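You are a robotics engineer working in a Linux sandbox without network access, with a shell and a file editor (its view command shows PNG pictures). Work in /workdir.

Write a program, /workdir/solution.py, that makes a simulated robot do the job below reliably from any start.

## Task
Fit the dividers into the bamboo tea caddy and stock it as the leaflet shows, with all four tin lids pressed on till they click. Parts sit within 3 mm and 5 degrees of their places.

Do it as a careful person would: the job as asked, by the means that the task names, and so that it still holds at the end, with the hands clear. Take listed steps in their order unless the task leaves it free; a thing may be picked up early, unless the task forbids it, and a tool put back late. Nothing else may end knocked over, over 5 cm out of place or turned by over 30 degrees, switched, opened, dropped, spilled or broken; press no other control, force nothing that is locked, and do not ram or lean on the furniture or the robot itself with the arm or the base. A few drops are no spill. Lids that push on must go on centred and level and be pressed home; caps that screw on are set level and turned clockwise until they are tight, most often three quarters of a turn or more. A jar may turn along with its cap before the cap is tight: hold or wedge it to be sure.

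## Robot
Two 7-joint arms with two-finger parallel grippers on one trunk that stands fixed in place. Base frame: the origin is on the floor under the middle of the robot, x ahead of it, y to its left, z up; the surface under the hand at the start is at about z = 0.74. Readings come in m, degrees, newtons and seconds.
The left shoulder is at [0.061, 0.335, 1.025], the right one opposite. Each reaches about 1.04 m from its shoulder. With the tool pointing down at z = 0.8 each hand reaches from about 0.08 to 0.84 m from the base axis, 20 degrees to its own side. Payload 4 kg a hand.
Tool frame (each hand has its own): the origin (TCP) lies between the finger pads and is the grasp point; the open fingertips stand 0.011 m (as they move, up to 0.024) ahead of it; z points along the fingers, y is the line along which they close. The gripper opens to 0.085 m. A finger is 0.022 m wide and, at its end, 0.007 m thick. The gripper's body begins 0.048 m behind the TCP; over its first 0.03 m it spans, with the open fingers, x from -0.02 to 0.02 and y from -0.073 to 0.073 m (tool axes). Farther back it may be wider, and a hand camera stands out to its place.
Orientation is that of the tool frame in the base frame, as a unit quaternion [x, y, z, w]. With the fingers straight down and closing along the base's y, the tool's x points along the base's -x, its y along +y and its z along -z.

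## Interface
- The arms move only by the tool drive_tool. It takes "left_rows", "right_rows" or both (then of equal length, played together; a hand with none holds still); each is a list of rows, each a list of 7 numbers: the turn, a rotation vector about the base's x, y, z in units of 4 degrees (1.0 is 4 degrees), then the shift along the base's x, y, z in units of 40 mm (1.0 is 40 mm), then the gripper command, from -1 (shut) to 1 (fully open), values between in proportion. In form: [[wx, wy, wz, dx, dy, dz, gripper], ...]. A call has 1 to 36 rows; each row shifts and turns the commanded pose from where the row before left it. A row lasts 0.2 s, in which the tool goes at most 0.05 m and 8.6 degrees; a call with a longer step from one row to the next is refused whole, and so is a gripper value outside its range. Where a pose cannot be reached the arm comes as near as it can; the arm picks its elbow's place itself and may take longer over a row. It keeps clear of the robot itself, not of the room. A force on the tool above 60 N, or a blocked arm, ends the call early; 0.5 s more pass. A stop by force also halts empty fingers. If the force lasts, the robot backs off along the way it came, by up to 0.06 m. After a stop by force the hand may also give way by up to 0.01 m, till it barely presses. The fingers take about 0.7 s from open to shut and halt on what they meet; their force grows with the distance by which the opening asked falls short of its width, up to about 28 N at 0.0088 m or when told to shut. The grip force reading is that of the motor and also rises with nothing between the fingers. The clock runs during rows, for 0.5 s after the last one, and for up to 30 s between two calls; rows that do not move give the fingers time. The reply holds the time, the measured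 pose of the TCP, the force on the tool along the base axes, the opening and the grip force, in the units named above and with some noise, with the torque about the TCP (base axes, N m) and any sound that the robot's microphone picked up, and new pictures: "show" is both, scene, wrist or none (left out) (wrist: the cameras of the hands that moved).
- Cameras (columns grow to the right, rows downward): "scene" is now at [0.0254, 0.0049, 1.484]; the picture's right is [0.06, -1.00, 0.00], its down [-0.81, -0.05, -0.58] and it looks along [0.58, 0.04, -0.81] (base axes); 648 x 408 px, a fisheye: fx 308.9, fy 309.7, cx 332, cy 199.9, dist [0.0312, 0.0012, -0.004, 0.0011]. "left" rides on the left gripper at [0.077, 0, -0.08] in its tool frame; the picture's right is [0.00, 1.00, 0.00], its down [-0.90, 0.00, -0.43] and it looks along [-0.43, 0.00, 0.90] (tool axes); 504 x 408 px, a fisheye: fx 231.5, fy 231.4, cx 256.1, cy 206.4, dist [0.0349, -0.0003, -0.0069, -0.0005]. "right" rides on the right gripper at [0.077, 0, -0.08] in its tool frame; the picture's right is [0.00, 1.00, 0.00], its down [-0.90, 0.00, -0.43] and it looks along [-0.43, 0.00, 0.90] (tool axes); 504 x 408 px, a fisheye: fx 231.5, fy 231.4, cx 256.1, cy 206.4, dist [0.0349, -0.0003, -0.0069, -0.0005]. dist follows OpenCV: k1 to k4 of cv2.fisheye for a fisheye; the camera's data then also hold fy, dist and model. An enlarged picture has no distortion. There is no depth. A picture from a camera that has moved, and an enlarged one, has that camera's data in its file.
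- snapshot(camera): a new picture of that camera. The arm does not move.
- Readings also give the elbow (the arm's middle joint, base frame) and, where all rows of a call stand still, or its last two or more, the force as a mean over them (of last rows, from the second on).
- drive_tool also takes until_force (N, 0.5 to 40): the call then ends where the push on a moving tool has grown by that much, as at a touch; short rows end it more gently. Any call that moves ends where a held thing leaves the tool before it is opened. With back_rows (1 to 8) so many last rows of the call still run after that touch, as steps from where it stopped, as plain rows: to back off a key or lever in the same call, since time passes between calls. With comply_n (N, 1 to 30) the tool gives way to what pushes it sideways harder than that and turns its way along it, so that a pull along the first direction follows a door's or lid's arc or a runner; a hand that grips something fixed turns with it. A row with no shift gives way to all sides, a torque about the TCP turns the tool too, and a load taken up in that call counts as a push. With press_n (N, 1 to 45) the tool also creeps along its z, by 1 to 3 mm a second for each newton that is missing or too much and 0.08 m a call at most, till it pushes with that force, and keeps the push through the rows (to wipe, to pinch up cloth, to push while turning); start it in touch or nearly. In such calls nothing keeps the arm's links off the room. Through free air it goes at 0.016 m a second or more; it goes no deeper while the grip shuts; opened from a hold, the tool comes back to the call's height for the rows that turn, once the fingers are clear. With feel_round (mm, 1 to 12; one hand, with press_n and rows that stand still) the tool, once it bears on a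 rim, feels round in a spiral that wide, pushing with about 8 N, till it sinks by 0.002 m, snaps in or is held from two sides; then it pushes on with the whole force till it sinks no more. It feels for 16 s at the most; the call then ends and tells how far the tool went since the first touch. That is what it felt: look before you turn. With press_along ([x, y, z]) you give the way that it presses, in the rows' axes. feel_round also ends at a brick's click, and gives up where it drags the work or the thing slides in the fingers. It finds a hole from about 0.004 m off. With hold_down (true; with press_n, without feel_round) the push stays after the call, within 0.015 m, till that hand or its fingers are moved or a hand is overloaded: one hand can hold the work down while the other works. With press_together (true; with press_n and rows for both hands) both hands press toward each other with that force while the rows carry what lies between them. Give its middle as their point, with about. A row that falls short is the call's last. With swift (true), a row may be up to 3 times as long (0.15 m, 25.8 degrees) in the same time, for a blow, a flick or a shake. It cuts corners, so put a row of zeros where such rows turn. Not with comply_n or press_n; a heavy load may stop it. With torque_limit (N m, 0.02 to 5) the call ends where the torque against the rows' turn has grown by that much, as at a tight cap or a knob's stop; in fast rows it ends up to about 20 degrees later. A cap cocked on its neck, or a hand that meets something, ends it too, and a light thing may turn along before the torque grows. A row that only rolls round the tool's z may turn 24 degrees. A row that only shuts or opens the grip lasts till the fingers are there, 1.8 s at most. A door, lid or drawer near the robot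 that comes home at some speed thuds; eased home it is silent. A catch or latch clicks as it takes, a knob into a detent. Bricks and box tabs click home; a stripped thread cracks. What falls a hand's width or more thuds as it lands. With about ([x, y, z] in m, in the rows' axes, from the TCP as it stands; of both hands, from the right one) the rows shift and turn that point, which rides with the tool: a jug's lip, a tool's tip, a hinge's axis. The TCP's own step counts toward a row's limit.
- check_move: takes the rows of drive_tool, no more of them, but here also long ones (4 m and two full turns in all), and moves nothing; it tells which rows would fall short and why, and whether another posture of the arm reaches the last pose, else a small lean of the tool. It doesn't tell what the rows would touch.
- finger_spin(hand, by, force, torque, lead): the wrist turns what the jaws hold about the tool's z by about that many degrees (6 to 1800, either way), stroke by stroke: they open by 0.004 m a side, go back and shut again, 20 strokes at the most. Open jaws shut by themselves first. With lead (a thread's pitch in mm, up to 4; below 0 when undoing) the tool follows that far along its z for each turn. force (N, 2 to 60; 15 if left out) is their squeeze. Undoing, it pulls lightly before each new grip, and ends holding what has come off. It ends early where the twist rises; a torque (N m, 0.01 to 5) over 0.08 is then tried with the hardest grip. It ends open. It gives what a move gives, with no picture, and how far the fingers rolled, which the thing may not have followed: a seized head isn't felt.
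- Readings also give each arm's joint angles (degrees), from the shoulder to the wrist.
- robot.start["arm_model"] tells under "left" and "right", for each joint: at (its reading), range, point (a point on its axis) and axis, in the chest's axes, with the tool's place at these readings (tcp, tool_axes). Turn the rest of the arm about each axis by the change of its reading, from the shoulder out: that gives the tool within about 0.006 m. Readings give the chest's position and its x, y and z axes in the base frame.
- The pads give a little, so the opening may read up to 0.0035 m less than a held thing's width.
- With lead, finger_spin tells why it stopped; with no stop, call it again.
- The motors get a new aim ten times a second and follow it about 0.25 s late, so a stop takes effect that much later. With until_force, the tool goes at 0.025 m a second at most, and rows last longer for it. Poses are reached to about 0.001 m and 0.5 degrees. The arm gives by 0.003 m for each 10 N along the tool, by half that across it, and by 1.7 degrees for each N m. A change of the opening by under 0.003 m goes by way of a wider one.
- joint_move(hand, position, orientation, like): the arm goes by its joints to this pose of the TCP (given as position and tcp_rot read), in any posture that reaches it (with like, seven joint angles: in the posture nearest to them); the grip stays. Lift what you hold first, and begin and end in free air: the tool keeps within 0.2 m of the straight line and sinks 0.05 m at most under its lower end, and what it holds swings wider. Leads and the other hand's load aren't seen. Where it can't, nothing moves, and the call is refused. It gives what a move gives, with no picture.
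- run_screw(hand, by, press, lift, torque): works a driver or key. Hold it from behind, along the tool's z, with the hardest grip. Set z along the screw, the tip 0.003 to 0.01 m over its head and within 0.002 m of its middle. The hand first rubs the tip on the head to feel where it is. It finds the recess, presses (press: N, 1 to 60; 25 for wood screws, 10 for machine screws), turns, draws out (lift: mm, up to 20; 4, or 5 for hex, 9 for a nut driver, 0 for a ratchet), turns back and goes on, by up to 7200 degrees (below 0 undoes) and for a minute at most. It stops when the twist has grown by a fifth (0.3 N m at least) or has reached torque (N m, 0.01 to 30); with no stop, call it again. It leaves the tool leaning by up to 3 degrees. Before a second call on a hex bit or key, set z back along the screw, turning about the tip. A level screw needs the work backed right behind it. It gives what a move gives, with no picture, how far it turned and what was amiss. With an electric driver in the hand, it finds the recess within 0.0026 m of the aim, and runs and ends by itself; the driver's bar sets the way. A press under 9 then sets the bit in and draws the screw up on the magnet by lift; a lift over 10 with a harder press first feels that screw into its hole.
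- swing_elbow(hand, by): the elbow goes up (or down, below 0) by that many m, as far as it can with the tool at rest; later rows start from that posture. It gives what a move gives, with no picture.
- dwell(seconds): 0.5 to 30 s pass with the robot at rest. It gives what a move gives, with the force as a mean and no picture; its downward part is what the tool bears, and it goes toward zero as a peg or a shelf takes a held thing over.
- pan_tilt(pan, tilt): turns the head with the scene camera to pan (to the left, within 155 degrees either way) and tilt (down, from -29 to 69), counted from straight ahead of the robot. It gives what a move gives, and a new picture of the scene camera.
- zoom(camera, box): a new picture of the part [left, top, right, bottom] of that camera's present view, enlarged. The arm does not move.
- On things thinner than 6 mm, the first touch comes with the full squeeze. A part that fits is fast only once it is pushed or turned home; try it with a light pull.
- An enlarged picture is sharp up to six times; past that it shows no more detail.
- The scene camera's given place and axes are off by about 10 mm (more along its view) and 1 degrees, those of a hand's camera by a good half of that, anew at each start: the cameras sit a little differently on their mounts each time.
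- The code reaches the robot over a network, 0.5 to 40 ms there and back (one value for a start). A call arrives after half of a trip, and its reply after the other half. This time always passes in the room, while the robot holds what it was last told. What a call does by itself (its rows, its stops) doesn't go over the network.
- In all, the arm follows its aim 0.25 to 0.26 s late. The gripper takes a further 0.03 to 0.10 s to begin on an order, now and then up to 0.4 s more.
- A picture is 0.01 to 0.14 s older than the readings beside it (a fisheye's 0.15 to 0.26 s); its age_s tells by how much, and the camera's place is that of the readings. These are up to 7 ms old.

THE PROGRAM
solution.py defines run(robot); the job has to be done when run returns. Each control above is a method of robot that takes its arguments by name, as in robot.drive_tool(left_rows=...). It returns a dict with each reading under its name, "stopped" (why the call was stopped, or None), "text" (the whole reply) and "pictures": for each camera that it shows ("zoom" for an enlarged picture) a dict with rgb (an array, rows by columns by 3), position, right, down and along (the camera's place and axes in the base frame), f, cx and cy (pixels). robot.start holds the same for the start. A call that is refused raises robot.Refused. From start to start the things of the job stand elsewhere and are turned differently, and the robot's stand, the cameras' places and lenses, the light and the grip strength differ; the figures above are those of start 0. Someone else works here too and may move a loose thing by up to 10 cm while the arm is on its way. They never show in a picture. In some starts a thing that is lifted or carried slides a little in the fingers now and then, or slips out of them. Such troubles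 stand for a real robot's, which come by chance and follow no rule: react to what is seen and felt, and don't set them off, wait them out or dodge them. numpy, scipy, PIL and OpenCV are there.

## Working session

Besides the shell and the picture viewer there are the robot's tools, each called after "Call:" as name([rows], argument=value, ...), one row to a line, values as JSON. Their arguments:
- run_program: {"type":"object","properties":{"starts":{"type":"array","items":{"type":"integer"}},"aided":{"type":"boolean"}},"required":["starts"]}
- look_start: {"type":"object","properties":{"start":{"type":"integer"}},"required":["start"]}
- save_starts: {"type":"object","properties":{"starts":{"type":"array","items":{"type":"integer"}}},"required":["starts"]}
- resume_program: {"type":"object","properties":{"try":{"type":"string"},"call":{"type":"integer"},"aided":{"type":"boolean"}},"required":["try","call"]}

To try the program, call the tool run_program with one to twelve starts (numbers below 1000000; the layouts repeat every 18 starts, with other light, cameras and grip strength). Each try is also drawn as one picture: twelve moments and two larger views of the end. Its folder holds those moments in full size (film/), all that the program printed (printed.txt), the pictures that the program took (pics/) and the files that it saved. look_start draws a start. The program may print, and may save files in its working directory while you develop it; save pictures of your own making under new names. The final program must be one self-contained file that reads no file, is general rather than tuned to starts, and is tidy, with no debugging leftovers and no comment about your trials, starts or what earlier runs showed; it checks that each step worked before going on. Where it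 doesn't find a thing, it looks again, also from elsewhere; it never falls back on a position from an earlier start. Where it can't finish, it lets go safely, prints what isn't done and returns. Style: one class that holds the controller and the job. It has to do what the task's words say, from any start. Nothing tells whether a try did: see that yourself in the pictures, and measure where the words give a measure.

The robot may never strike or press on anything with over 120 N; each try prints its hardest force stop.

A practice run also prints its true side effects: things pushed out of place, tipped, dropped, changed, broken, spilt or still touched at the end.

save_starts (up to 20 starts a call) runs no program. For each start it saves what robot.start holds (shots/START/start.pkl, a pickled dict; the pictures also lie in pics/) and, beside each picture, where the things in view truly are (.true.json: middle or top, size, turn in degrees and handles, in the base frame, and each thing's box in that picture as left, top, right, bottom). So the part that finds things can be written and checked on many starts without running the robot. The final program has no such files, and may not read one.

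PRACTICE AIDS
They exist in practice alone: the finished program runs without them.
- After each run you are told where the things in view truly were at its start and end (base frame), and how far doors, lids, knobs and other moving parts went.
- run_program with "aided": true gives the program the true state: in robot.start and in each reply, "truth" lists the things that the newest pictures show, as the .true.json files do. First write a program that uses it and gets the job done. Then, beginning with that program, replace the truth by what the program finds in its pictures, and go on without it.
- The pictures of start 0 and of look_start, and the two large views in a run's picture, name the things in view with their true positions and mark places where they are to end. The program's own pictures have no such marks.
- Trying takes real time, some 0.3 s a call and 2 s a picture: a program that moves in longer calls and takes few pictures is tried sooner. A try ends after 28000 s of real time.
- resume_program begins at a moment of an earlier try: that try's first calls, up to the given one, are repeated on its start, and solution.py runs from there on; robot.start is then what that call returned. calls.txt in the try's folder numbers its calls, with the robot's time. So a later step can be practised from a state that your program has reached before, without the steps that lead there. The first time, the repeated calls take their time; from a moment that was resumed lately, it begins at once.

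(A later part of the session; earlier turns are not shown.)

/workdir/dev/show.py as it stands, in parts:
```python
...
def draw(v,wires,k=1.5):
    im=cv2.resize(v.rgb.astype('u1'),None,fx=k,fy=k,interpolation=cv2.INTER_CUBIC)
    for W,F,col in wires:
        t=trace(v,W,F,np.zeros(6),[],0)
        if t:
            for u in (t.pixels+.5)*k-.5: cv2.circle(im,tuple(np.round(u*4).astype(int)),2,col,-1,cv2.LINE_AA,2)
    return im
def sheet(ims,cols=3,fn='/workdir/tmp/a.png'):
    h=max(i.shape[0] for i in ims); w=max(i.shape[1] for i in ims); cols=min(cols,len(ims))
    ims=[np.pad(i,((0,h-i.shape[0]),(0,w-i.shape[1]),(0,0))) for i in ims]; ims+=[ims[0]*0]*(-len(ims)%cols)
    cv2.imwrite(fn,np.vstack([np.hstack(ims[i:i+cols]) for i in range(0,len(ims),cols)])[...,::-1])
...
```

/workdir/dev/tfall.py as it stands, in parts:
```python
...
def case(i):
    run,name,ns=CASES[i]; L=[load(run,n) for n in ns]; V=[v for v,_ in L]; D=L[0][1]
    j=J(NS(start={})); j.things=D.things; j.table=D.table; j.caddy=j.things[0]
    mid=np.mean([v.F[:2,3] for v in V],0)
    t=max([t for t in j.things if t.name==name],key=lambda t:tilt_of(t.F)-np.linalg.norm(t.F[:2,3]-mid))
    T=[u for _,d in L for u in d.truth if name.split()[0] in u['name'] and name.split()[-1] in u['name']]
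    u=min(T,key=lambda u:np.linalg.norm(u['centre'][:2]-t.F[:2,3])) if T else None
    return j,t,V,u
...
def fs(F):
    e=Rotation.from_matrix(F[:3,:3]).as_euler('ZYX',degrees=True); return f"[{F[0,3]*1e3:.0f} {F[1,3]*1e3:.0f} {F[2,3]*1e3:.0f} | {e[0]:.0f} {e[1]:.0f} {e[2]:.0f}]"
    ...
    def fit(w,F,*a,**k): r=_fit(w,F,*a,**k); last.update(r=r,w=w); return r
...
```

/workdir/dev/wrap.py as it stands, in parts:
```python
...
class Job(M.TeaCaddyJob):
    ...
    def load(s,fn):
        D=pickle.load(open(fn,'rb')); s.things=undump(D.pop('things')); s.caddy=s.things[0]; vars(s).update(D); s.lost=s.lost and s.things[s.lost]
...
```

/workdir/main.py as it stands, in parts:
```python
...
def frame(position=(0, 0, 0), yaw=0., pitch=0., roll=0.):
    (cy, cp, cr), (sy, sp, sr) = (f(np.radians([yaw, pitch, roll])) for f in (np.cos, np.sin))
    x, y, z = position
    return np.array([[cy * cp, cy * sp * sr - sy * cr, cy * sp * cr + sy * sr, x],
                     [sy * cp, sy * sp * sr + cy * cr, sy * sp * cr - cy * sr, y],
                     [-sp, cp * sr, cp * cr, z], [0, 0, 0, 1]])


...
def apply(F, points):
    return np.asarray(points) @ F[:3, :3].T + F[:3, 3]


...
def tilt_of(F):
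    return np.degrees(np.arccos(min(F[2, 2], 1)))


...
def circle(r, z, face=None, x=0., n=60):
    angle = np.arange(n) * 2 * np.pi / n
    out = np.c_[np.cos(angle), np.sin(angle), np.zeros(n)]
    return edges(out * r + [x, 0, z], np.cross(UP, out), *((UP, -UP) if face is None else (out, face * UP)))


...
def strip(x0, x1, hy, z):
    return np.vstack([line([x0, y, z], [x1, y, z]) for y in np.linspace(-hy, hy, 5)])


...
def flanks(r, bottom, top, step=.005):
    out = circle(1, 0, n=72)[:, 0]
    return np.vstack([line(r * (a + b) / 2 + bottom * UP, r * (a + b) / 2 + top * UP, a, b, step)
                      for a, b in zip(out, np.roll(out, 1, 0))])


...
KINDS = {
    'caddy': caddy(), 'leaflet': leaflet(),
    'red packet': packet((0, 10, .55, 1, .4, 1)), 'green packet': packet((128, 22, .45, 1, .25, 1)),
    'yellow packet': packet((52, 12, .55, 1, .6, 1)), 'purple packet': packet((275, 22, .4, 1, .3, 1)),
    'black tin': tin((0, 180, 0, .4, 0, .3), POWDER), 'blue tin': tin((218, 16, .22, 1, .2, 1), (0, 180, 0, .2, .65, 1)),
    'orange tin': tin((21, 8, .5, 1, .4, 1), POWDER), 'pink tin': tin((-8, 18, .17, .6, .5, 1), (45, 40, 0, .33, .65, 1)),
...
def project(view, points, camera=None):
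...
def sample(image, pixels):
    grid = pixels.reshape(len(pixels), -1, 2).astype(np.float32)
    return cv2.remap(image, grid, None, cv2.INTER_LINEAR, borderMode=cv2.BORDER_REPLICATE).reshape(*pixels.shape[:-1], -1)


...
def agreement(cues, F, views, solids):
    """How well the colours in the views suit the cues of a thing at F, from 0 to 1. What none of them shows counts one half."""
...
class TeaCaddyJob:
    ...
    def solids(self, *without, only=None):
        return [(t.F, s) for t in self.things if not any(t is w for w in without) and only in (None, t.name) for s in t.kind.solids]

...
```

View /workdir/tmp/a.png

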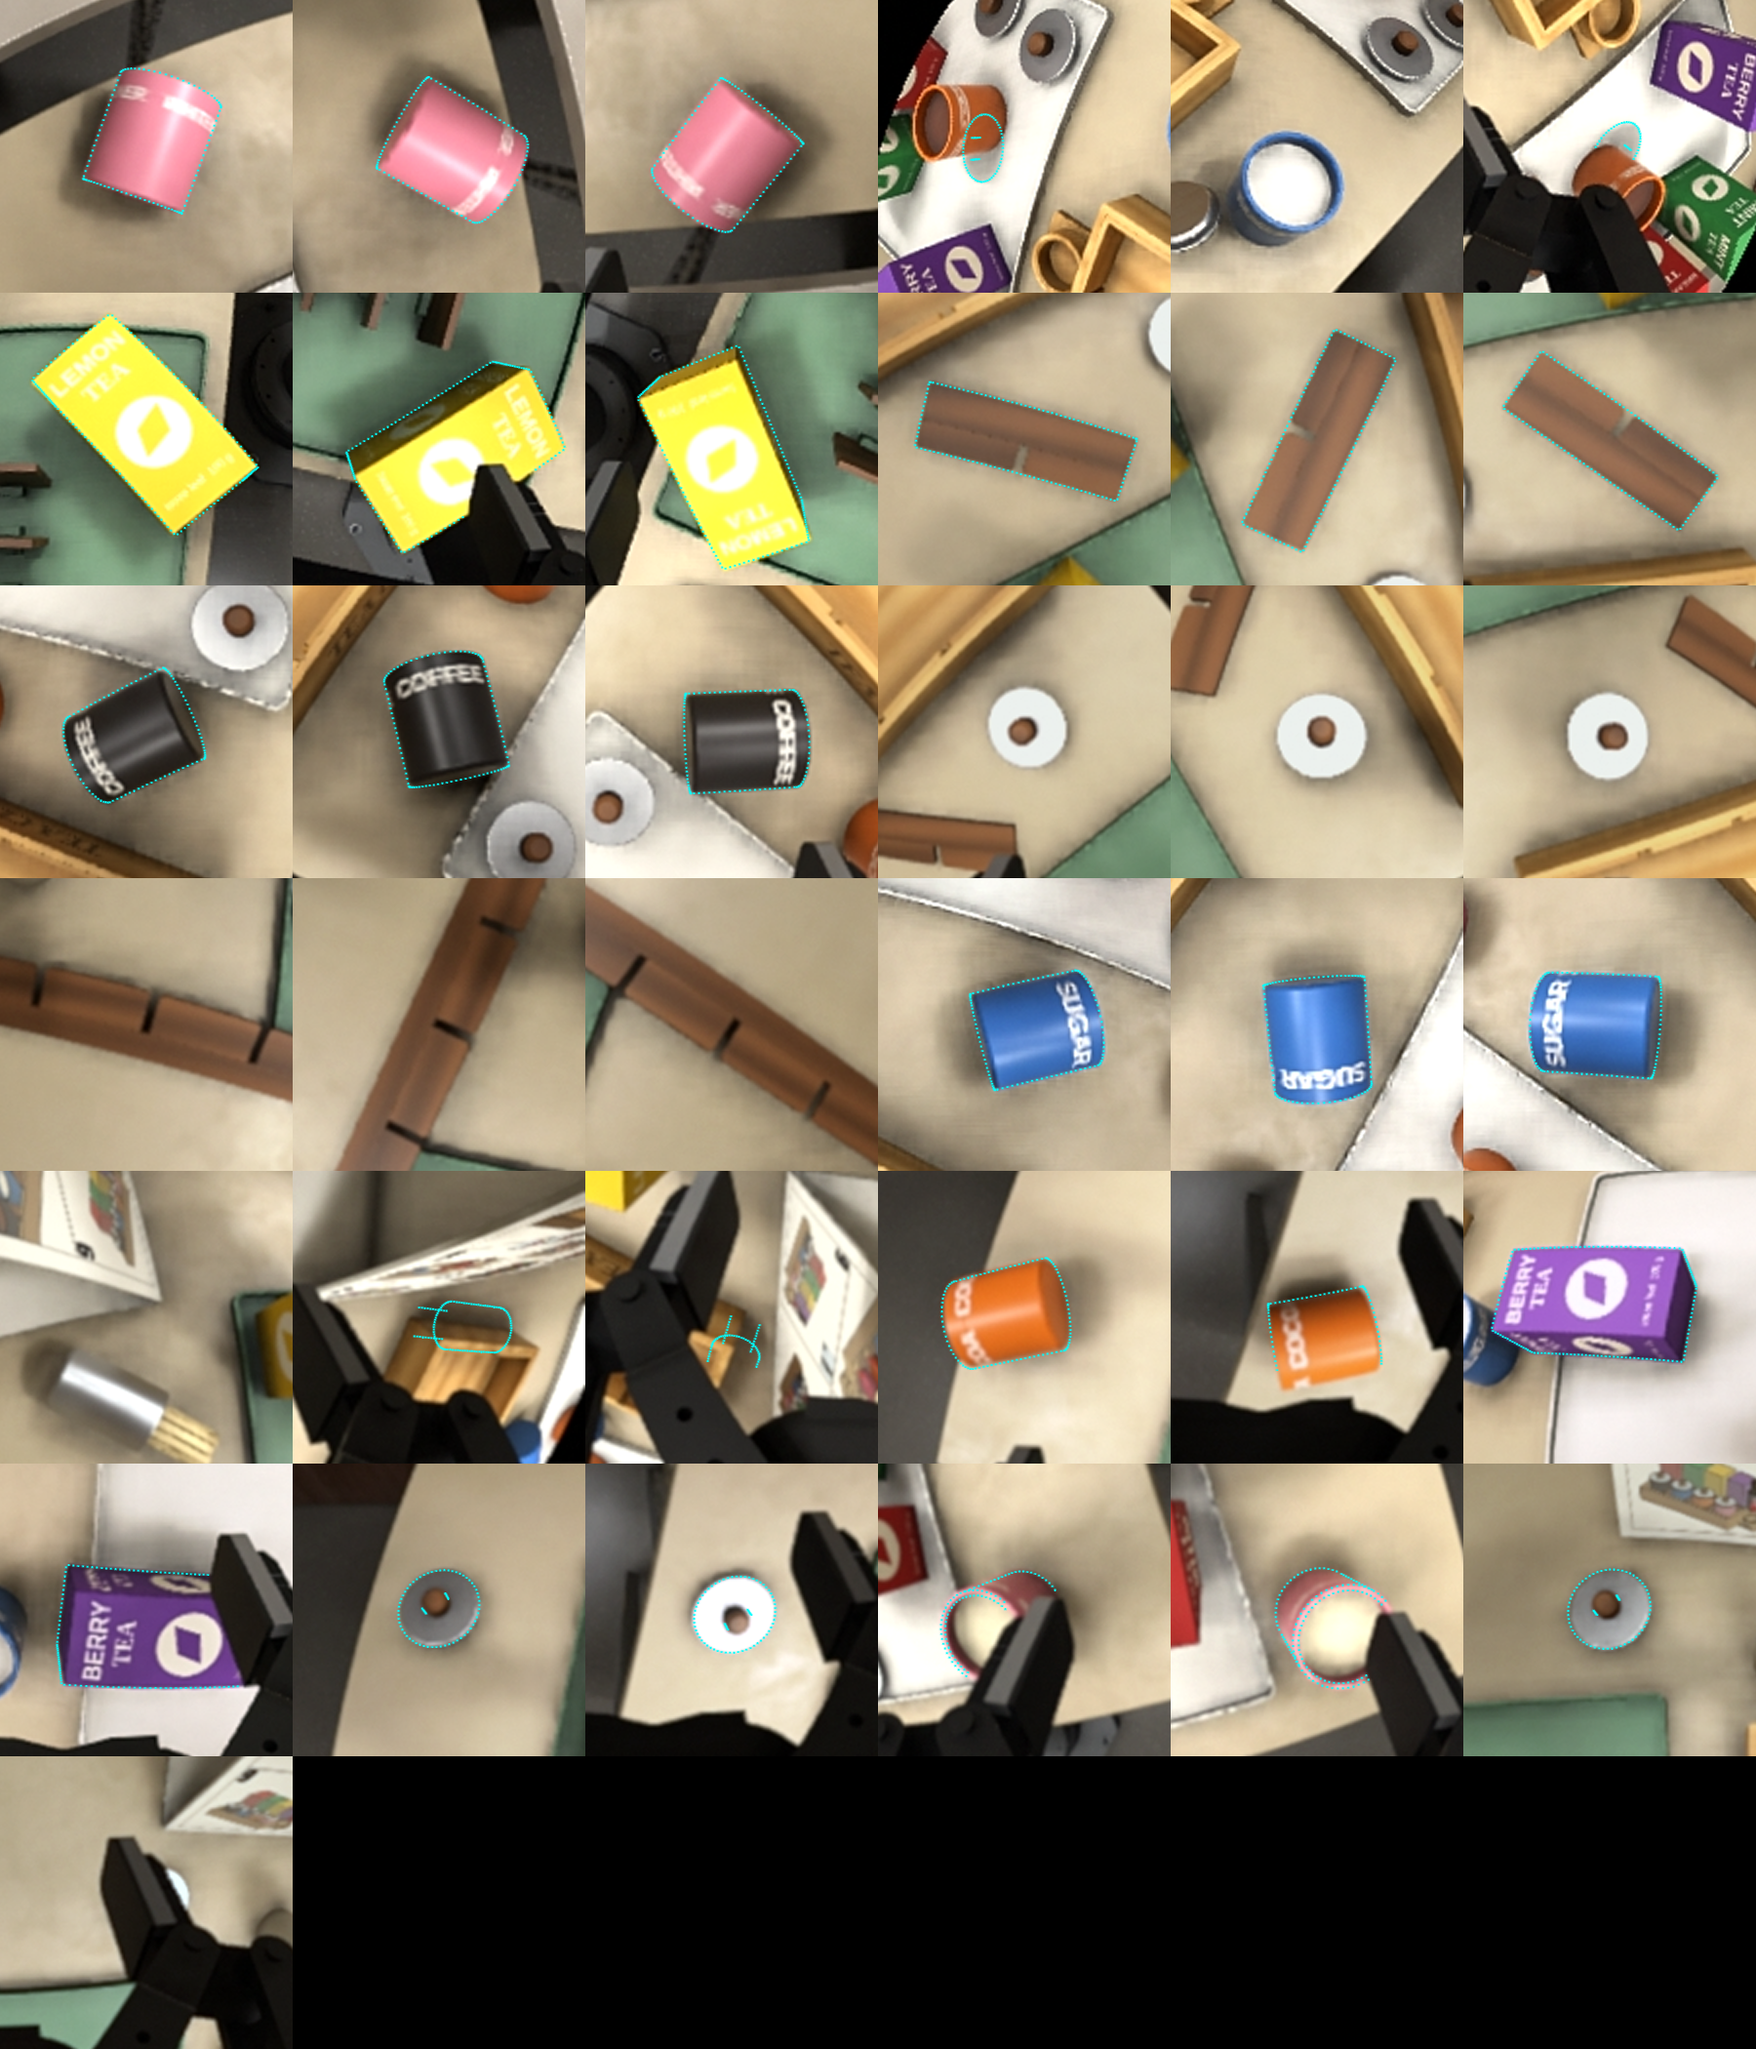

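```bash
cd /workdir/dev && cat > /tmp/t.py <<'E'
from tfall import *
j,t,V,u=case(6); k=KINDS['long divider'].fallen[0]
for yaw in (169,-11):
    F=fit(k.wire,frame([.714,.462,.745],169,0,18),V,[1]*6).F@frame(yaw=yaw-169)
    print([round(agreement([c],F,V,j.solids(t)),2) for c in k.cues+k.marks])
for c in k.cues[1:]+k.marks:
    P=apply(F,c.wire[:,0]); print(np.percentile(cv2.cvtColor(sample(V[2].rgb,project(V[2],P)[None])/255,cv2.COLOR_RGB2HSV)[0],[10,50,90],axis=0).round(2).tolist())
j,t,V,u=case(5); print([(x.name,fs(x.F)) for x in j.things if np.linalg.norm(x.F[:2,3]-[.444,.136])<.2])
ims=[]
for i,c in ((1,[.33,.0,.76]),(8,[.707,.283,.76])):
    j,t,V,u=case(i)
    for v in V:
        im=draw(v,[],3); p=np.clip((project(v,np.array(c))*3).astype(int),190,[1512-190,1224-190]); ims.append(im[p[1]-190:p[1]+190,p[0]-190:p[0]+190])
v,D=load('015_start13',740) if 0 else (None,None)
sheet(ims,5)
E
PYTHONPATH=. python3 /tmp/t.py
```

```text
Traceback (most recent call last):
  File "/tmp/t.py", line 1, in <module>
    from tfall import *
  File "/workdir/dev/tfall.py", line 1, in <module>
    from show import *
  File "/workdir/dev/show.py", line 3, in <module>
    from main import *
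  File "/workdir/main.py", line 11, in <module>
    import cv2
ModuleNotFoundError: No module named 'cv2'
```

View /workdir/tmp/a.png

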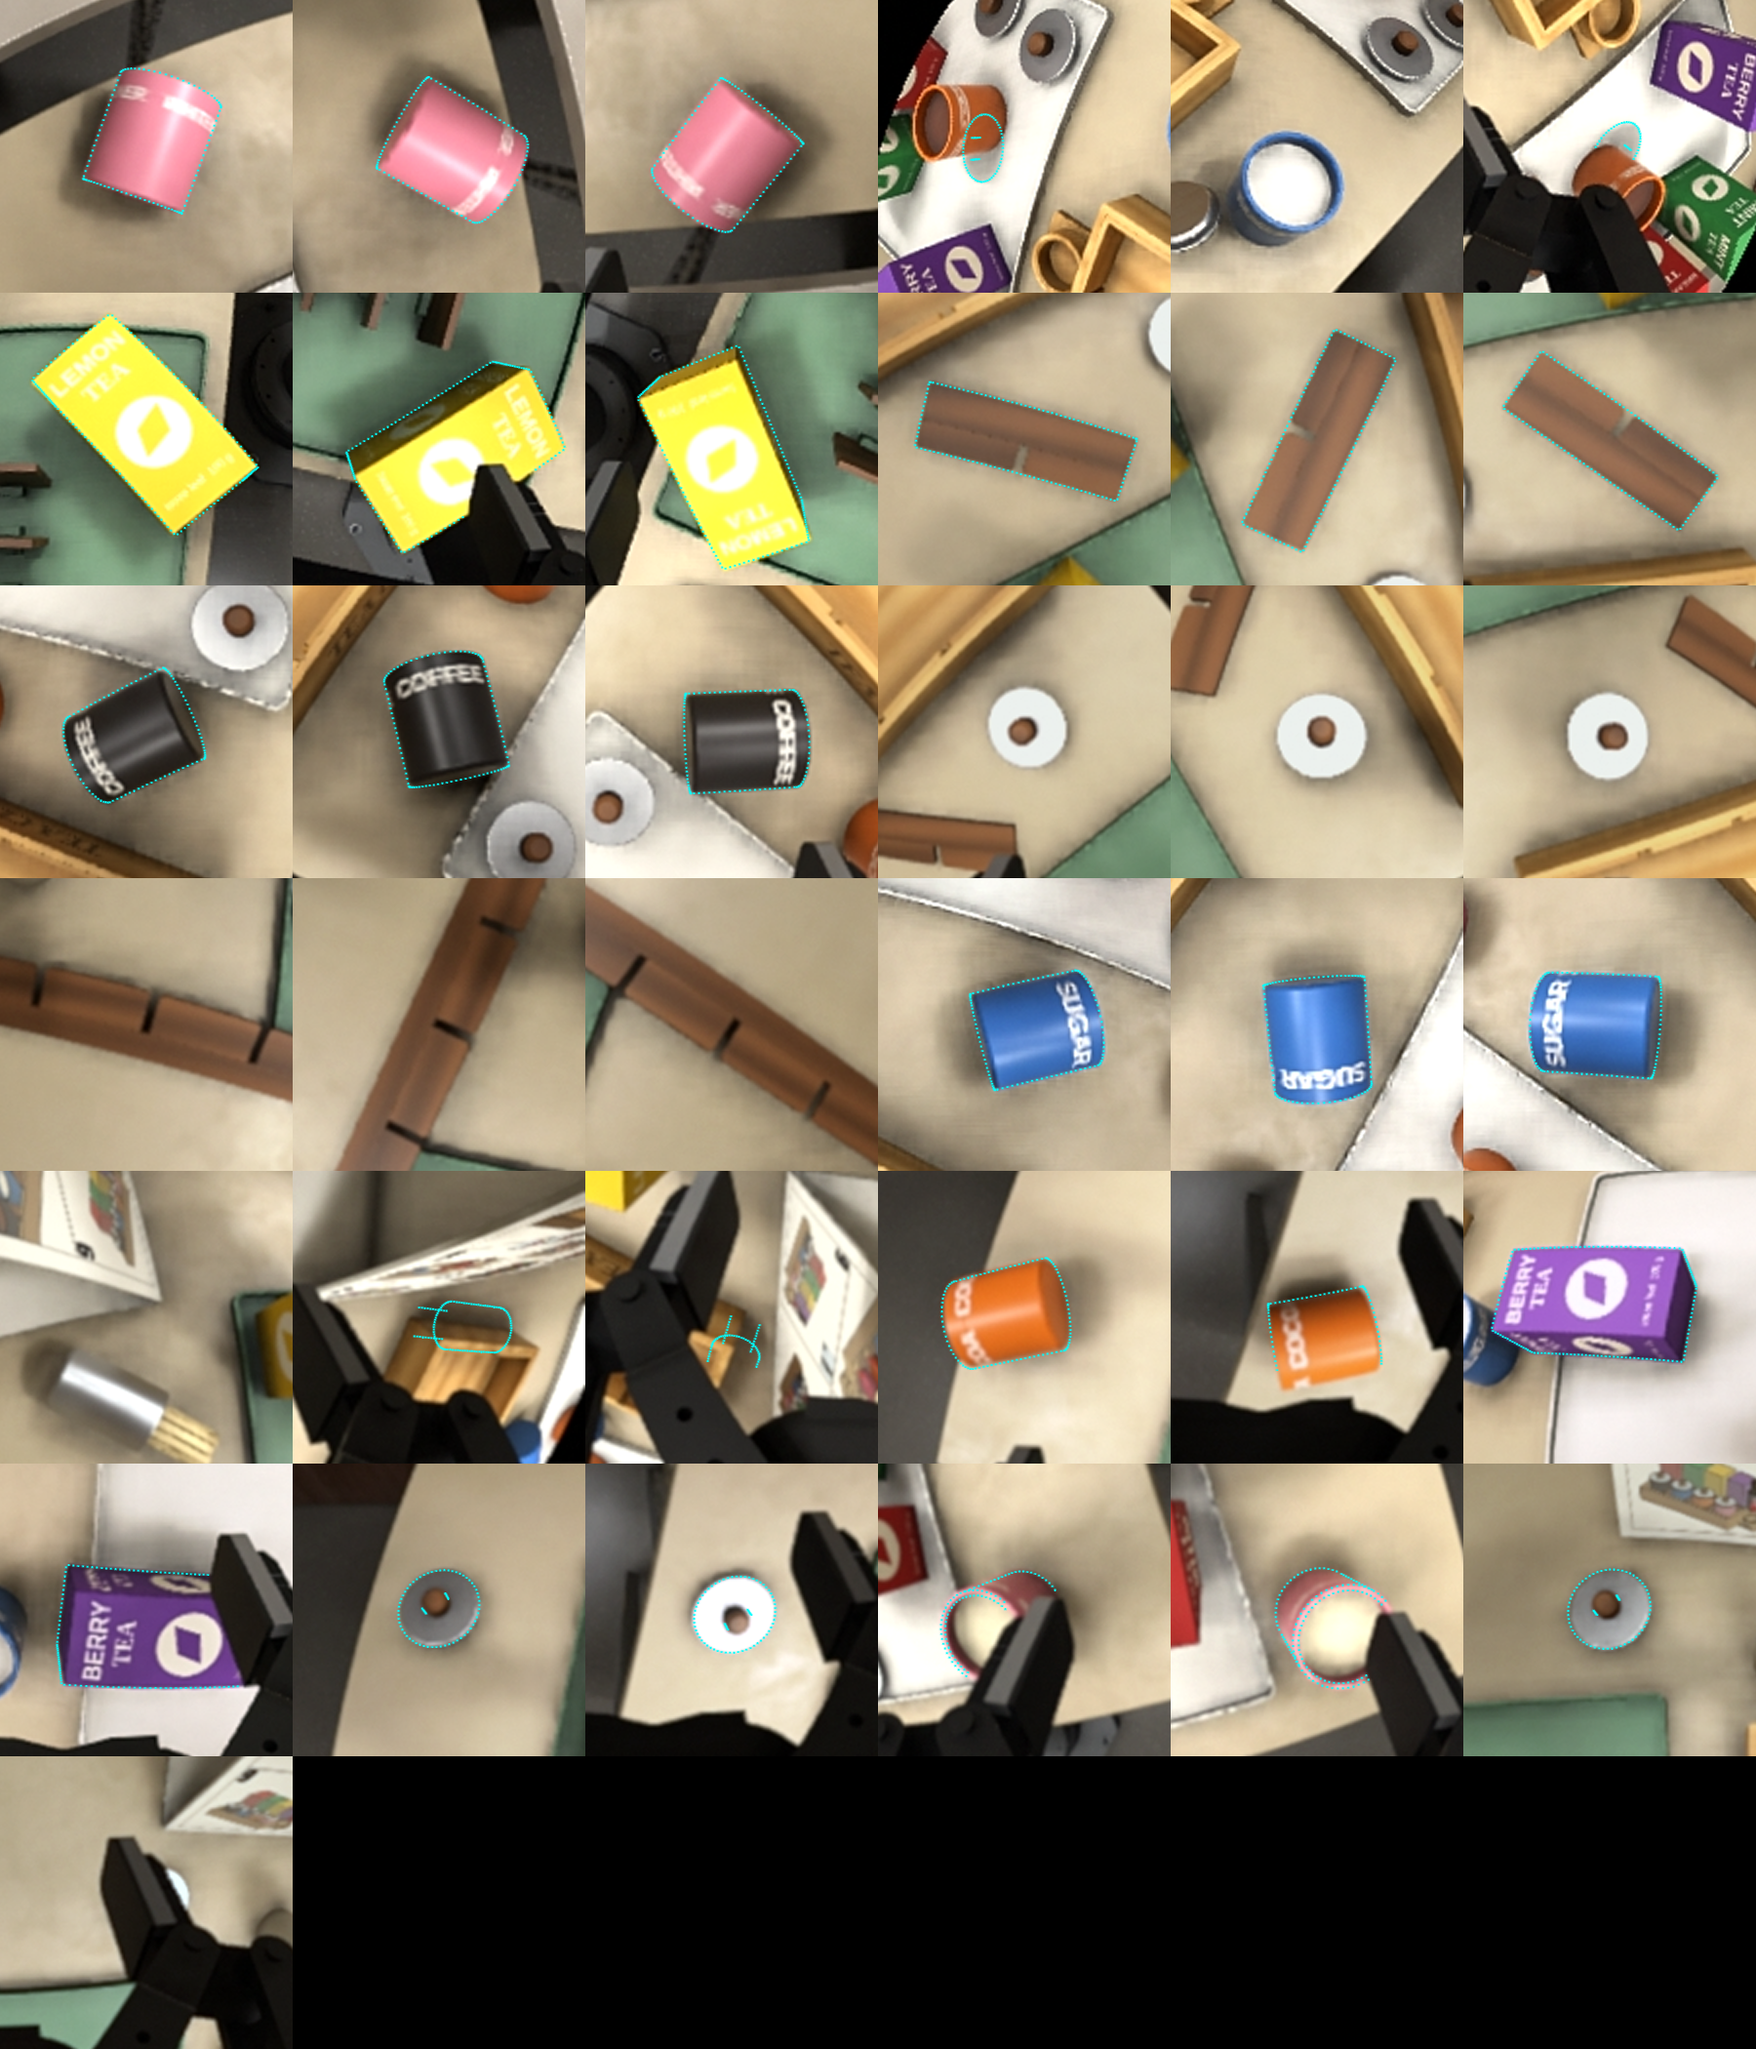

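```bash
cd /workdir/dev && cp /tmp/t.py t7.py && python3 t7.py
```

```text
[0.5, np.float64(0.98), np.float64(0.79), np.float64(0.01), np.float64(1.0)]
[0.5, np.float64(0.98), np.float64(0.79), np.float64(0.0), np.float64(0.99)]
[[21.78, 0.34, 0.31], [24.25, 0.54, 0.43], [25.53, 0.64, 0.59]]
[[37.66, 0.19, 0.51], [39.3, 0.25, 0.68], [118.49, 0.29, 0.85]]
[[23.6, 0.41, 0.31], [24.34, 0.54, 0.4], [25.52, 0.63, 0.5]]
[[25.66, 0.32, 0.1], [28.92, 0.39, 0.18], [32.18, 0.6, 0.24]]
[('caddy', '[502 -4 739 | -2 0 0]'), ('lid', '[444 136 739 | 0 0 0]'), ('lid', '[349 176 880 | 139 65 180]'), ('short divider', '[580 162 761 | -39 -0 35]')]
```

View /workdir/tmp/a.png

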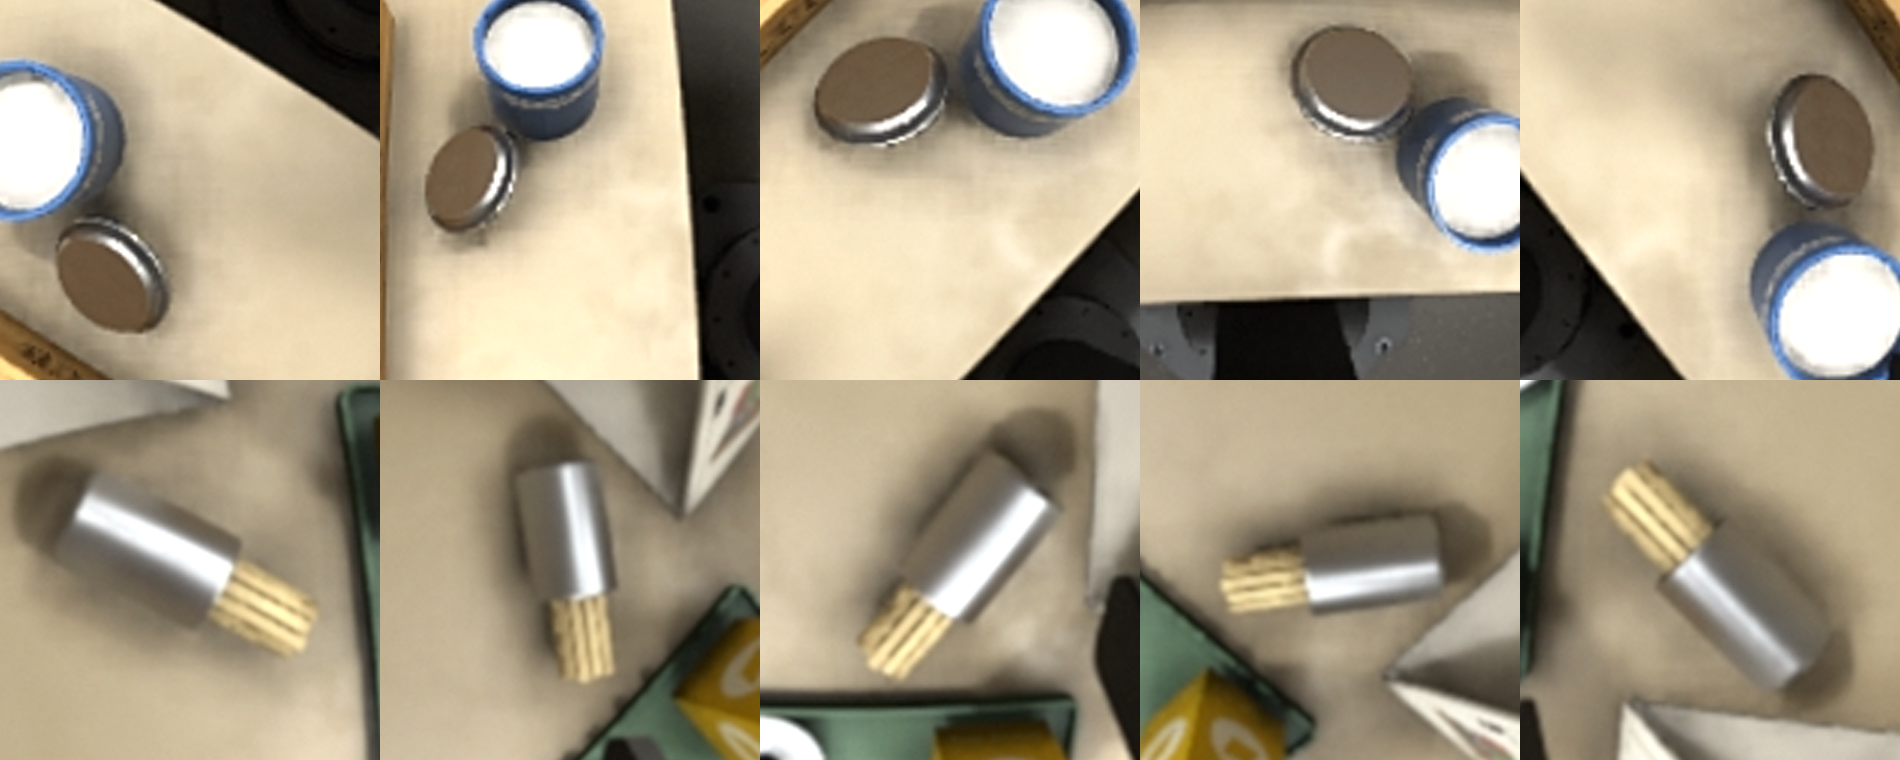

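```bash
cd /workdir/dev && cat > t7.py <<'E'
from tfall import *
j,t,V,u=case(1); S=j.solids(t)
best=[]
for yaw in range(0,360,45):
    F=frame([.37,.003,.76],yaw,147)
    W=circle(.024,0)
    for sp in ([8,8,8,12,12,0],[3,3,3,5,5,0]): r=fit(W,F,V,sp,S); F=r.F
    best.append((r.quality,F))
q,F=max(best,key=lambda b:b[0]); print(q,fs(F),tilt_of(F),j.table)
for rr in (.022,.023,.024,.025,.026):
    r=fit(circle(rr,0),F,V,[1,1,1,2,2,0],S); print(rr,round(r.quality,2),fs(r.F),round(tilt_of(r.F)))
F=max((fit(circle(rr,0),F,V,[1,1,1,2,2,0],S) for rr in (.022,.023,.024,.025,.026)),key=lambda r:r.quality).F
for z in (.003,.004,.005,.006,.0075,.009): print(z,[round(fit(circle(rr,z,f),F,V,[.01]*6,S).quality,2) for rr in (.0275,.0285) for f in (0,-1,1)])
ims=[]
def crop(V,W,F):
    for v in V:
        im=draw(v,[(W,F,(0,255,255))],4); p=np.clip((project(v,F[:3,3])*4).astype(int),190,[2016-190,1632-190]); ims.append(im[p[1]-190:p[1]+190,p[0]-190:p[0]+190])
crop(V,np.vstack([circle(.0235,0),circle(.0285,.0075,1)]),F)
j,t,V,u=case(8); S=j.solids(t); k=KINDS['stirrer pot'].fallen[0]
for yaw in (-36,144):
    F=frame([.707,.283,.739],yaw)@frame([-.025,0,0]); r=fit(k.wire,F,V,[2,2,2,0,2,2],S); print(r.quality,fs(r.F),[round(agreement([c],r.F,V,S),2) for c in k.cues])
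    if yaw==-36 or r.quality>q: q,G=r.quality,r.F
U=G@k.rest
for rr in (.011,.012,.013,.014): print(rr,round(fit(flanks(rr,.064,.095,.003),U,V,[.01]*6).quality,2))
for z in (.095,.096,.097,.098,.099): print(z,round(fit(circle(.012,z,1),U,V,[.01]*6).quality,2))
print([round(fit(w,U,V,[.01]*6).quality,2) for w in (flanks(.0197,0,.06),circle(.0197,0,-1),circle(.0197,.06,0))])
for W in (strip(.044,.07,.008,.031),strip(-.018,.03,.006,.04)):
    print(np.percentile(np.vstack([cv2.cvtColor(sample(v.rgb,project(v,apply(G,W[:,0]))[None])/255,cv2.COLOR_RGB2HSV)[0] for v in V]),[10,50,90],axis=0).round(2).tolist())
crop(V,k.wire,G); sheet(ims,5)
E
python3 t7.py
```

```text
0.6675733800082032 [382 -11 761 | -44 25 165] 150.85899736591645 0.7401548114683243
0.022 0.59 [383 -12 762 | -44 27 165] 150
0.023 0.64 [381 -12 761 | -43 23 167] 154
0.024 0.67 [382 -11 761 | -44 25 165] 151
0.025 0.67 [381 -9 761 | -43 22 161] 151
0.026 0.75 [381 -9 760 | -44 25 159] 148
0.003 [np.float64(0.35), np.float64(0.55), np.float64(0.35), np.float64(0.38), np.float64(0.64), np.float64(0.38)]
0.004 [np.float64(0.4), np.float64(0.36), np.float64(0.4), np.float64(0.36), np.float64(0.55), np.float64(0.36)]
0.005 [np.float64(0.4), np.float64(0.26), np.float64(0.4), np.float64(0.32), np.float64(0.37), np.float64(0.32)]
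0.006 [np.float64(0.37), np.float64(0.21), np.float64(0.37), np.float64(0.28), np.float64(0.25), np.float64(0.28)]
0.0075 [np.float64(0.29), np.float64(0.18), np.float64(0.29), np.float64(0.25), np.float64(0.18), np.float64(0.25)]
0.009 [np.float64(0.24), np.float64(0.17), np.float64(0.24), np.float64(0.24), np.float64(0.16), np.float64(0.24)]
0.29224146329693224 [692 302 738 | -35 0 -0] [0.5, 0.5, np.float64(0.26)]
0.4759829684948196 [726 268 739 | 144 -1 -0] [0.5, 0.5, np.float64(0.81)]
0.011 0.41
0.012 0.57
0.013 0.41
0.014 0.22
0.095 0.21
0.096 0.4
0.097 0.53
0.098 0.38
0.099 0.18
[np.float64(0.58), np.float64(0.33), np.float64(0.45)]
[[40.68, 0.3, 0.74], [42.06, 0.35, 0.85], [45.35, 0.38, 0.97]]
[[0.0, 0.0, 0.51], [169.86, 0.02, 0.82], [211.6, 0.05, 1.0]]
```

View /workdir/tmp/a.png

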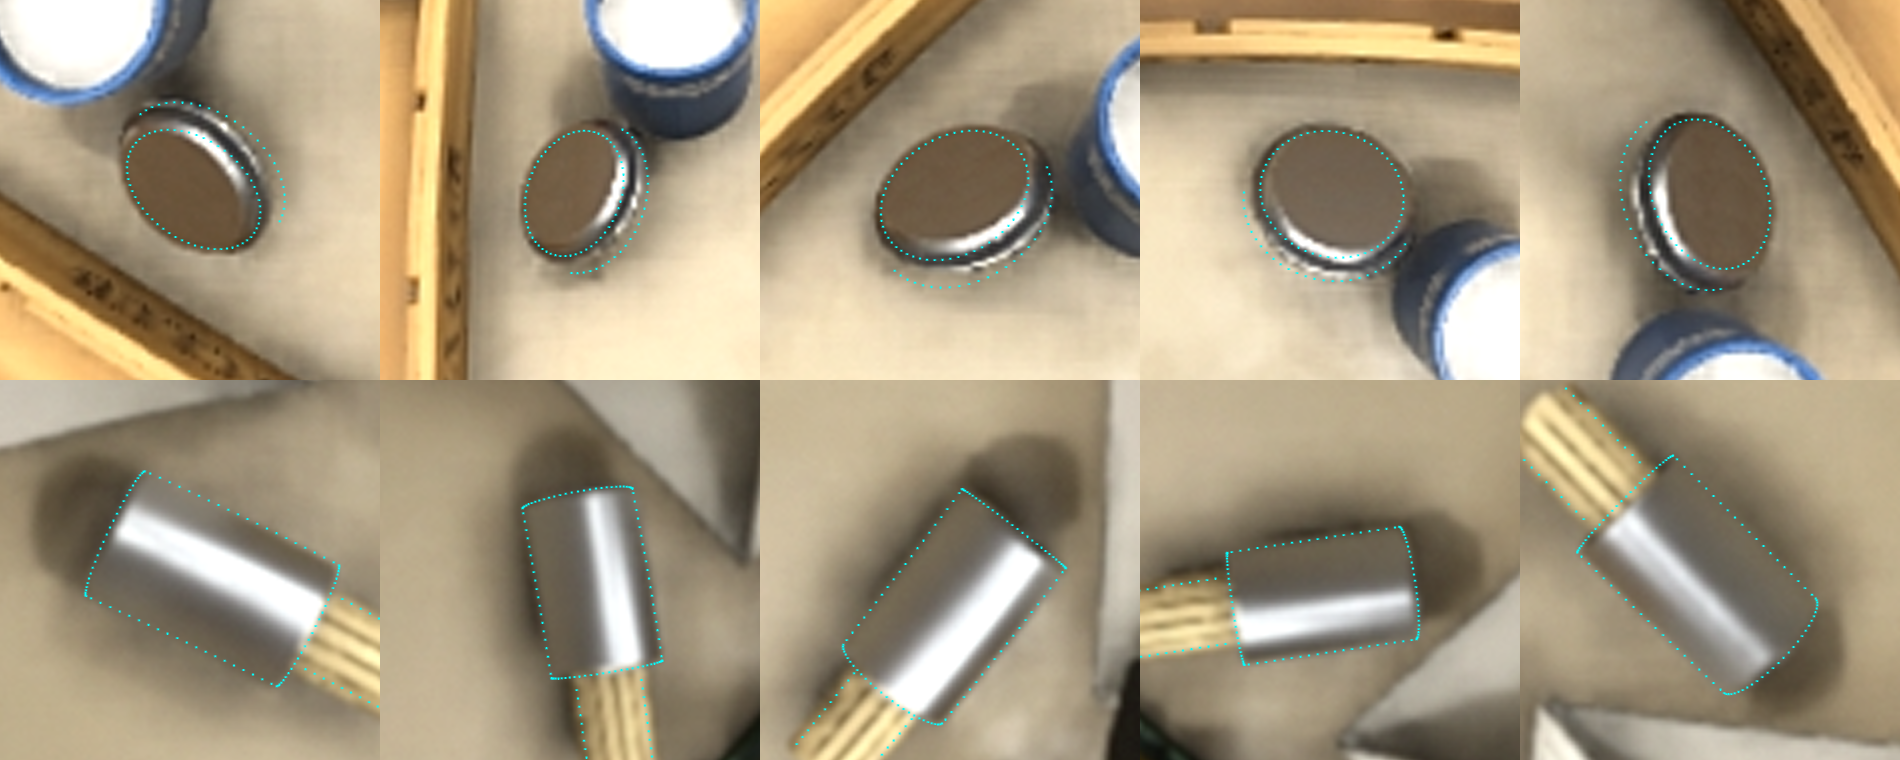

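```bash
cd /workdir/dev && cat > t7.py <<'E'
from tfall import *
j,t,V,u=case(1); S=j.solids(t)
F0=frame([.382,-.011,.761],-44,25,165); R=[]
for rp in (.022,.023,.024,.025):
  for rd,z in [(a,b) for a in (.0275,.0285) for b in (.004,.0055,.0075)]:
    W=np.vstack([circle(rp,0),circle(rd,z)]); F=F0
    for sp in ([3,3,3,5,5,0],[1,1,1,2,2,0]): r=fit(W,F,V,sp,S); F=r.F
    R.append((r.quality,rp,rd,z,F,W))
R.sort(key=lambda r:-r[0])
for q,rp,rd,z,F,W in R[:8]: print(round(q,2),rp,rd,z,fs(F),round(tilt_of(F)),'low',((apply(F,circle(.0285,.0075)[:,0])[:,2].min()-j.table)*1e3).round(1),((apply(F,circle(.008,.023)[:,0])[:,2].min()-j.table)*1e3).round(1))
ims=[]
for q,rp,rd,z,F,W in R[:1]:
    for v in V:
        im=draw(v,[(W,F,(0,255,255))],6); p=(project(v,F[:3,3])*6).astype(int); ims.append(im[p[1]-190:p[1]+190,p[0]-190:p[0]+190])
sheet(ims,5)
E
python3 t7.py
```

```text
0.71 0.023 0.0275 0.0055 [383 -12 762 | -45 28 163] 147 low 0.3 -1.7
0.7 0.024 0.0285 0.0055 [383 -12 761 | -46 31 162] 145 low -2.0 -2.8
0.7 0.023 0.0285 0.0055 [383 -12 762 | -46 30 162] 146 low -0.7 -2.0
0.69 0.025 0.0275 0.004 [382 -11 760 | -45 27 163] 148 low -1.4 -3.8
0.68 0.022 0.0275 0.0055 [383 -12 763 | -45 27 163] 148 low 1.8 -0.6
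0.67 0.024 0.0275 0.004 [382 -11 761 | -44 26 163] 149 low -0.2 -3.0
0.66 0.022 0.0285 0.0075 [383 -12 763 | -45 27 165] 149 low 1.9 -1.0
0.66 0.025 0.0285 0.0055 [382 -12 760 | -45 27 164] 149 low -1.5 -4.2
```

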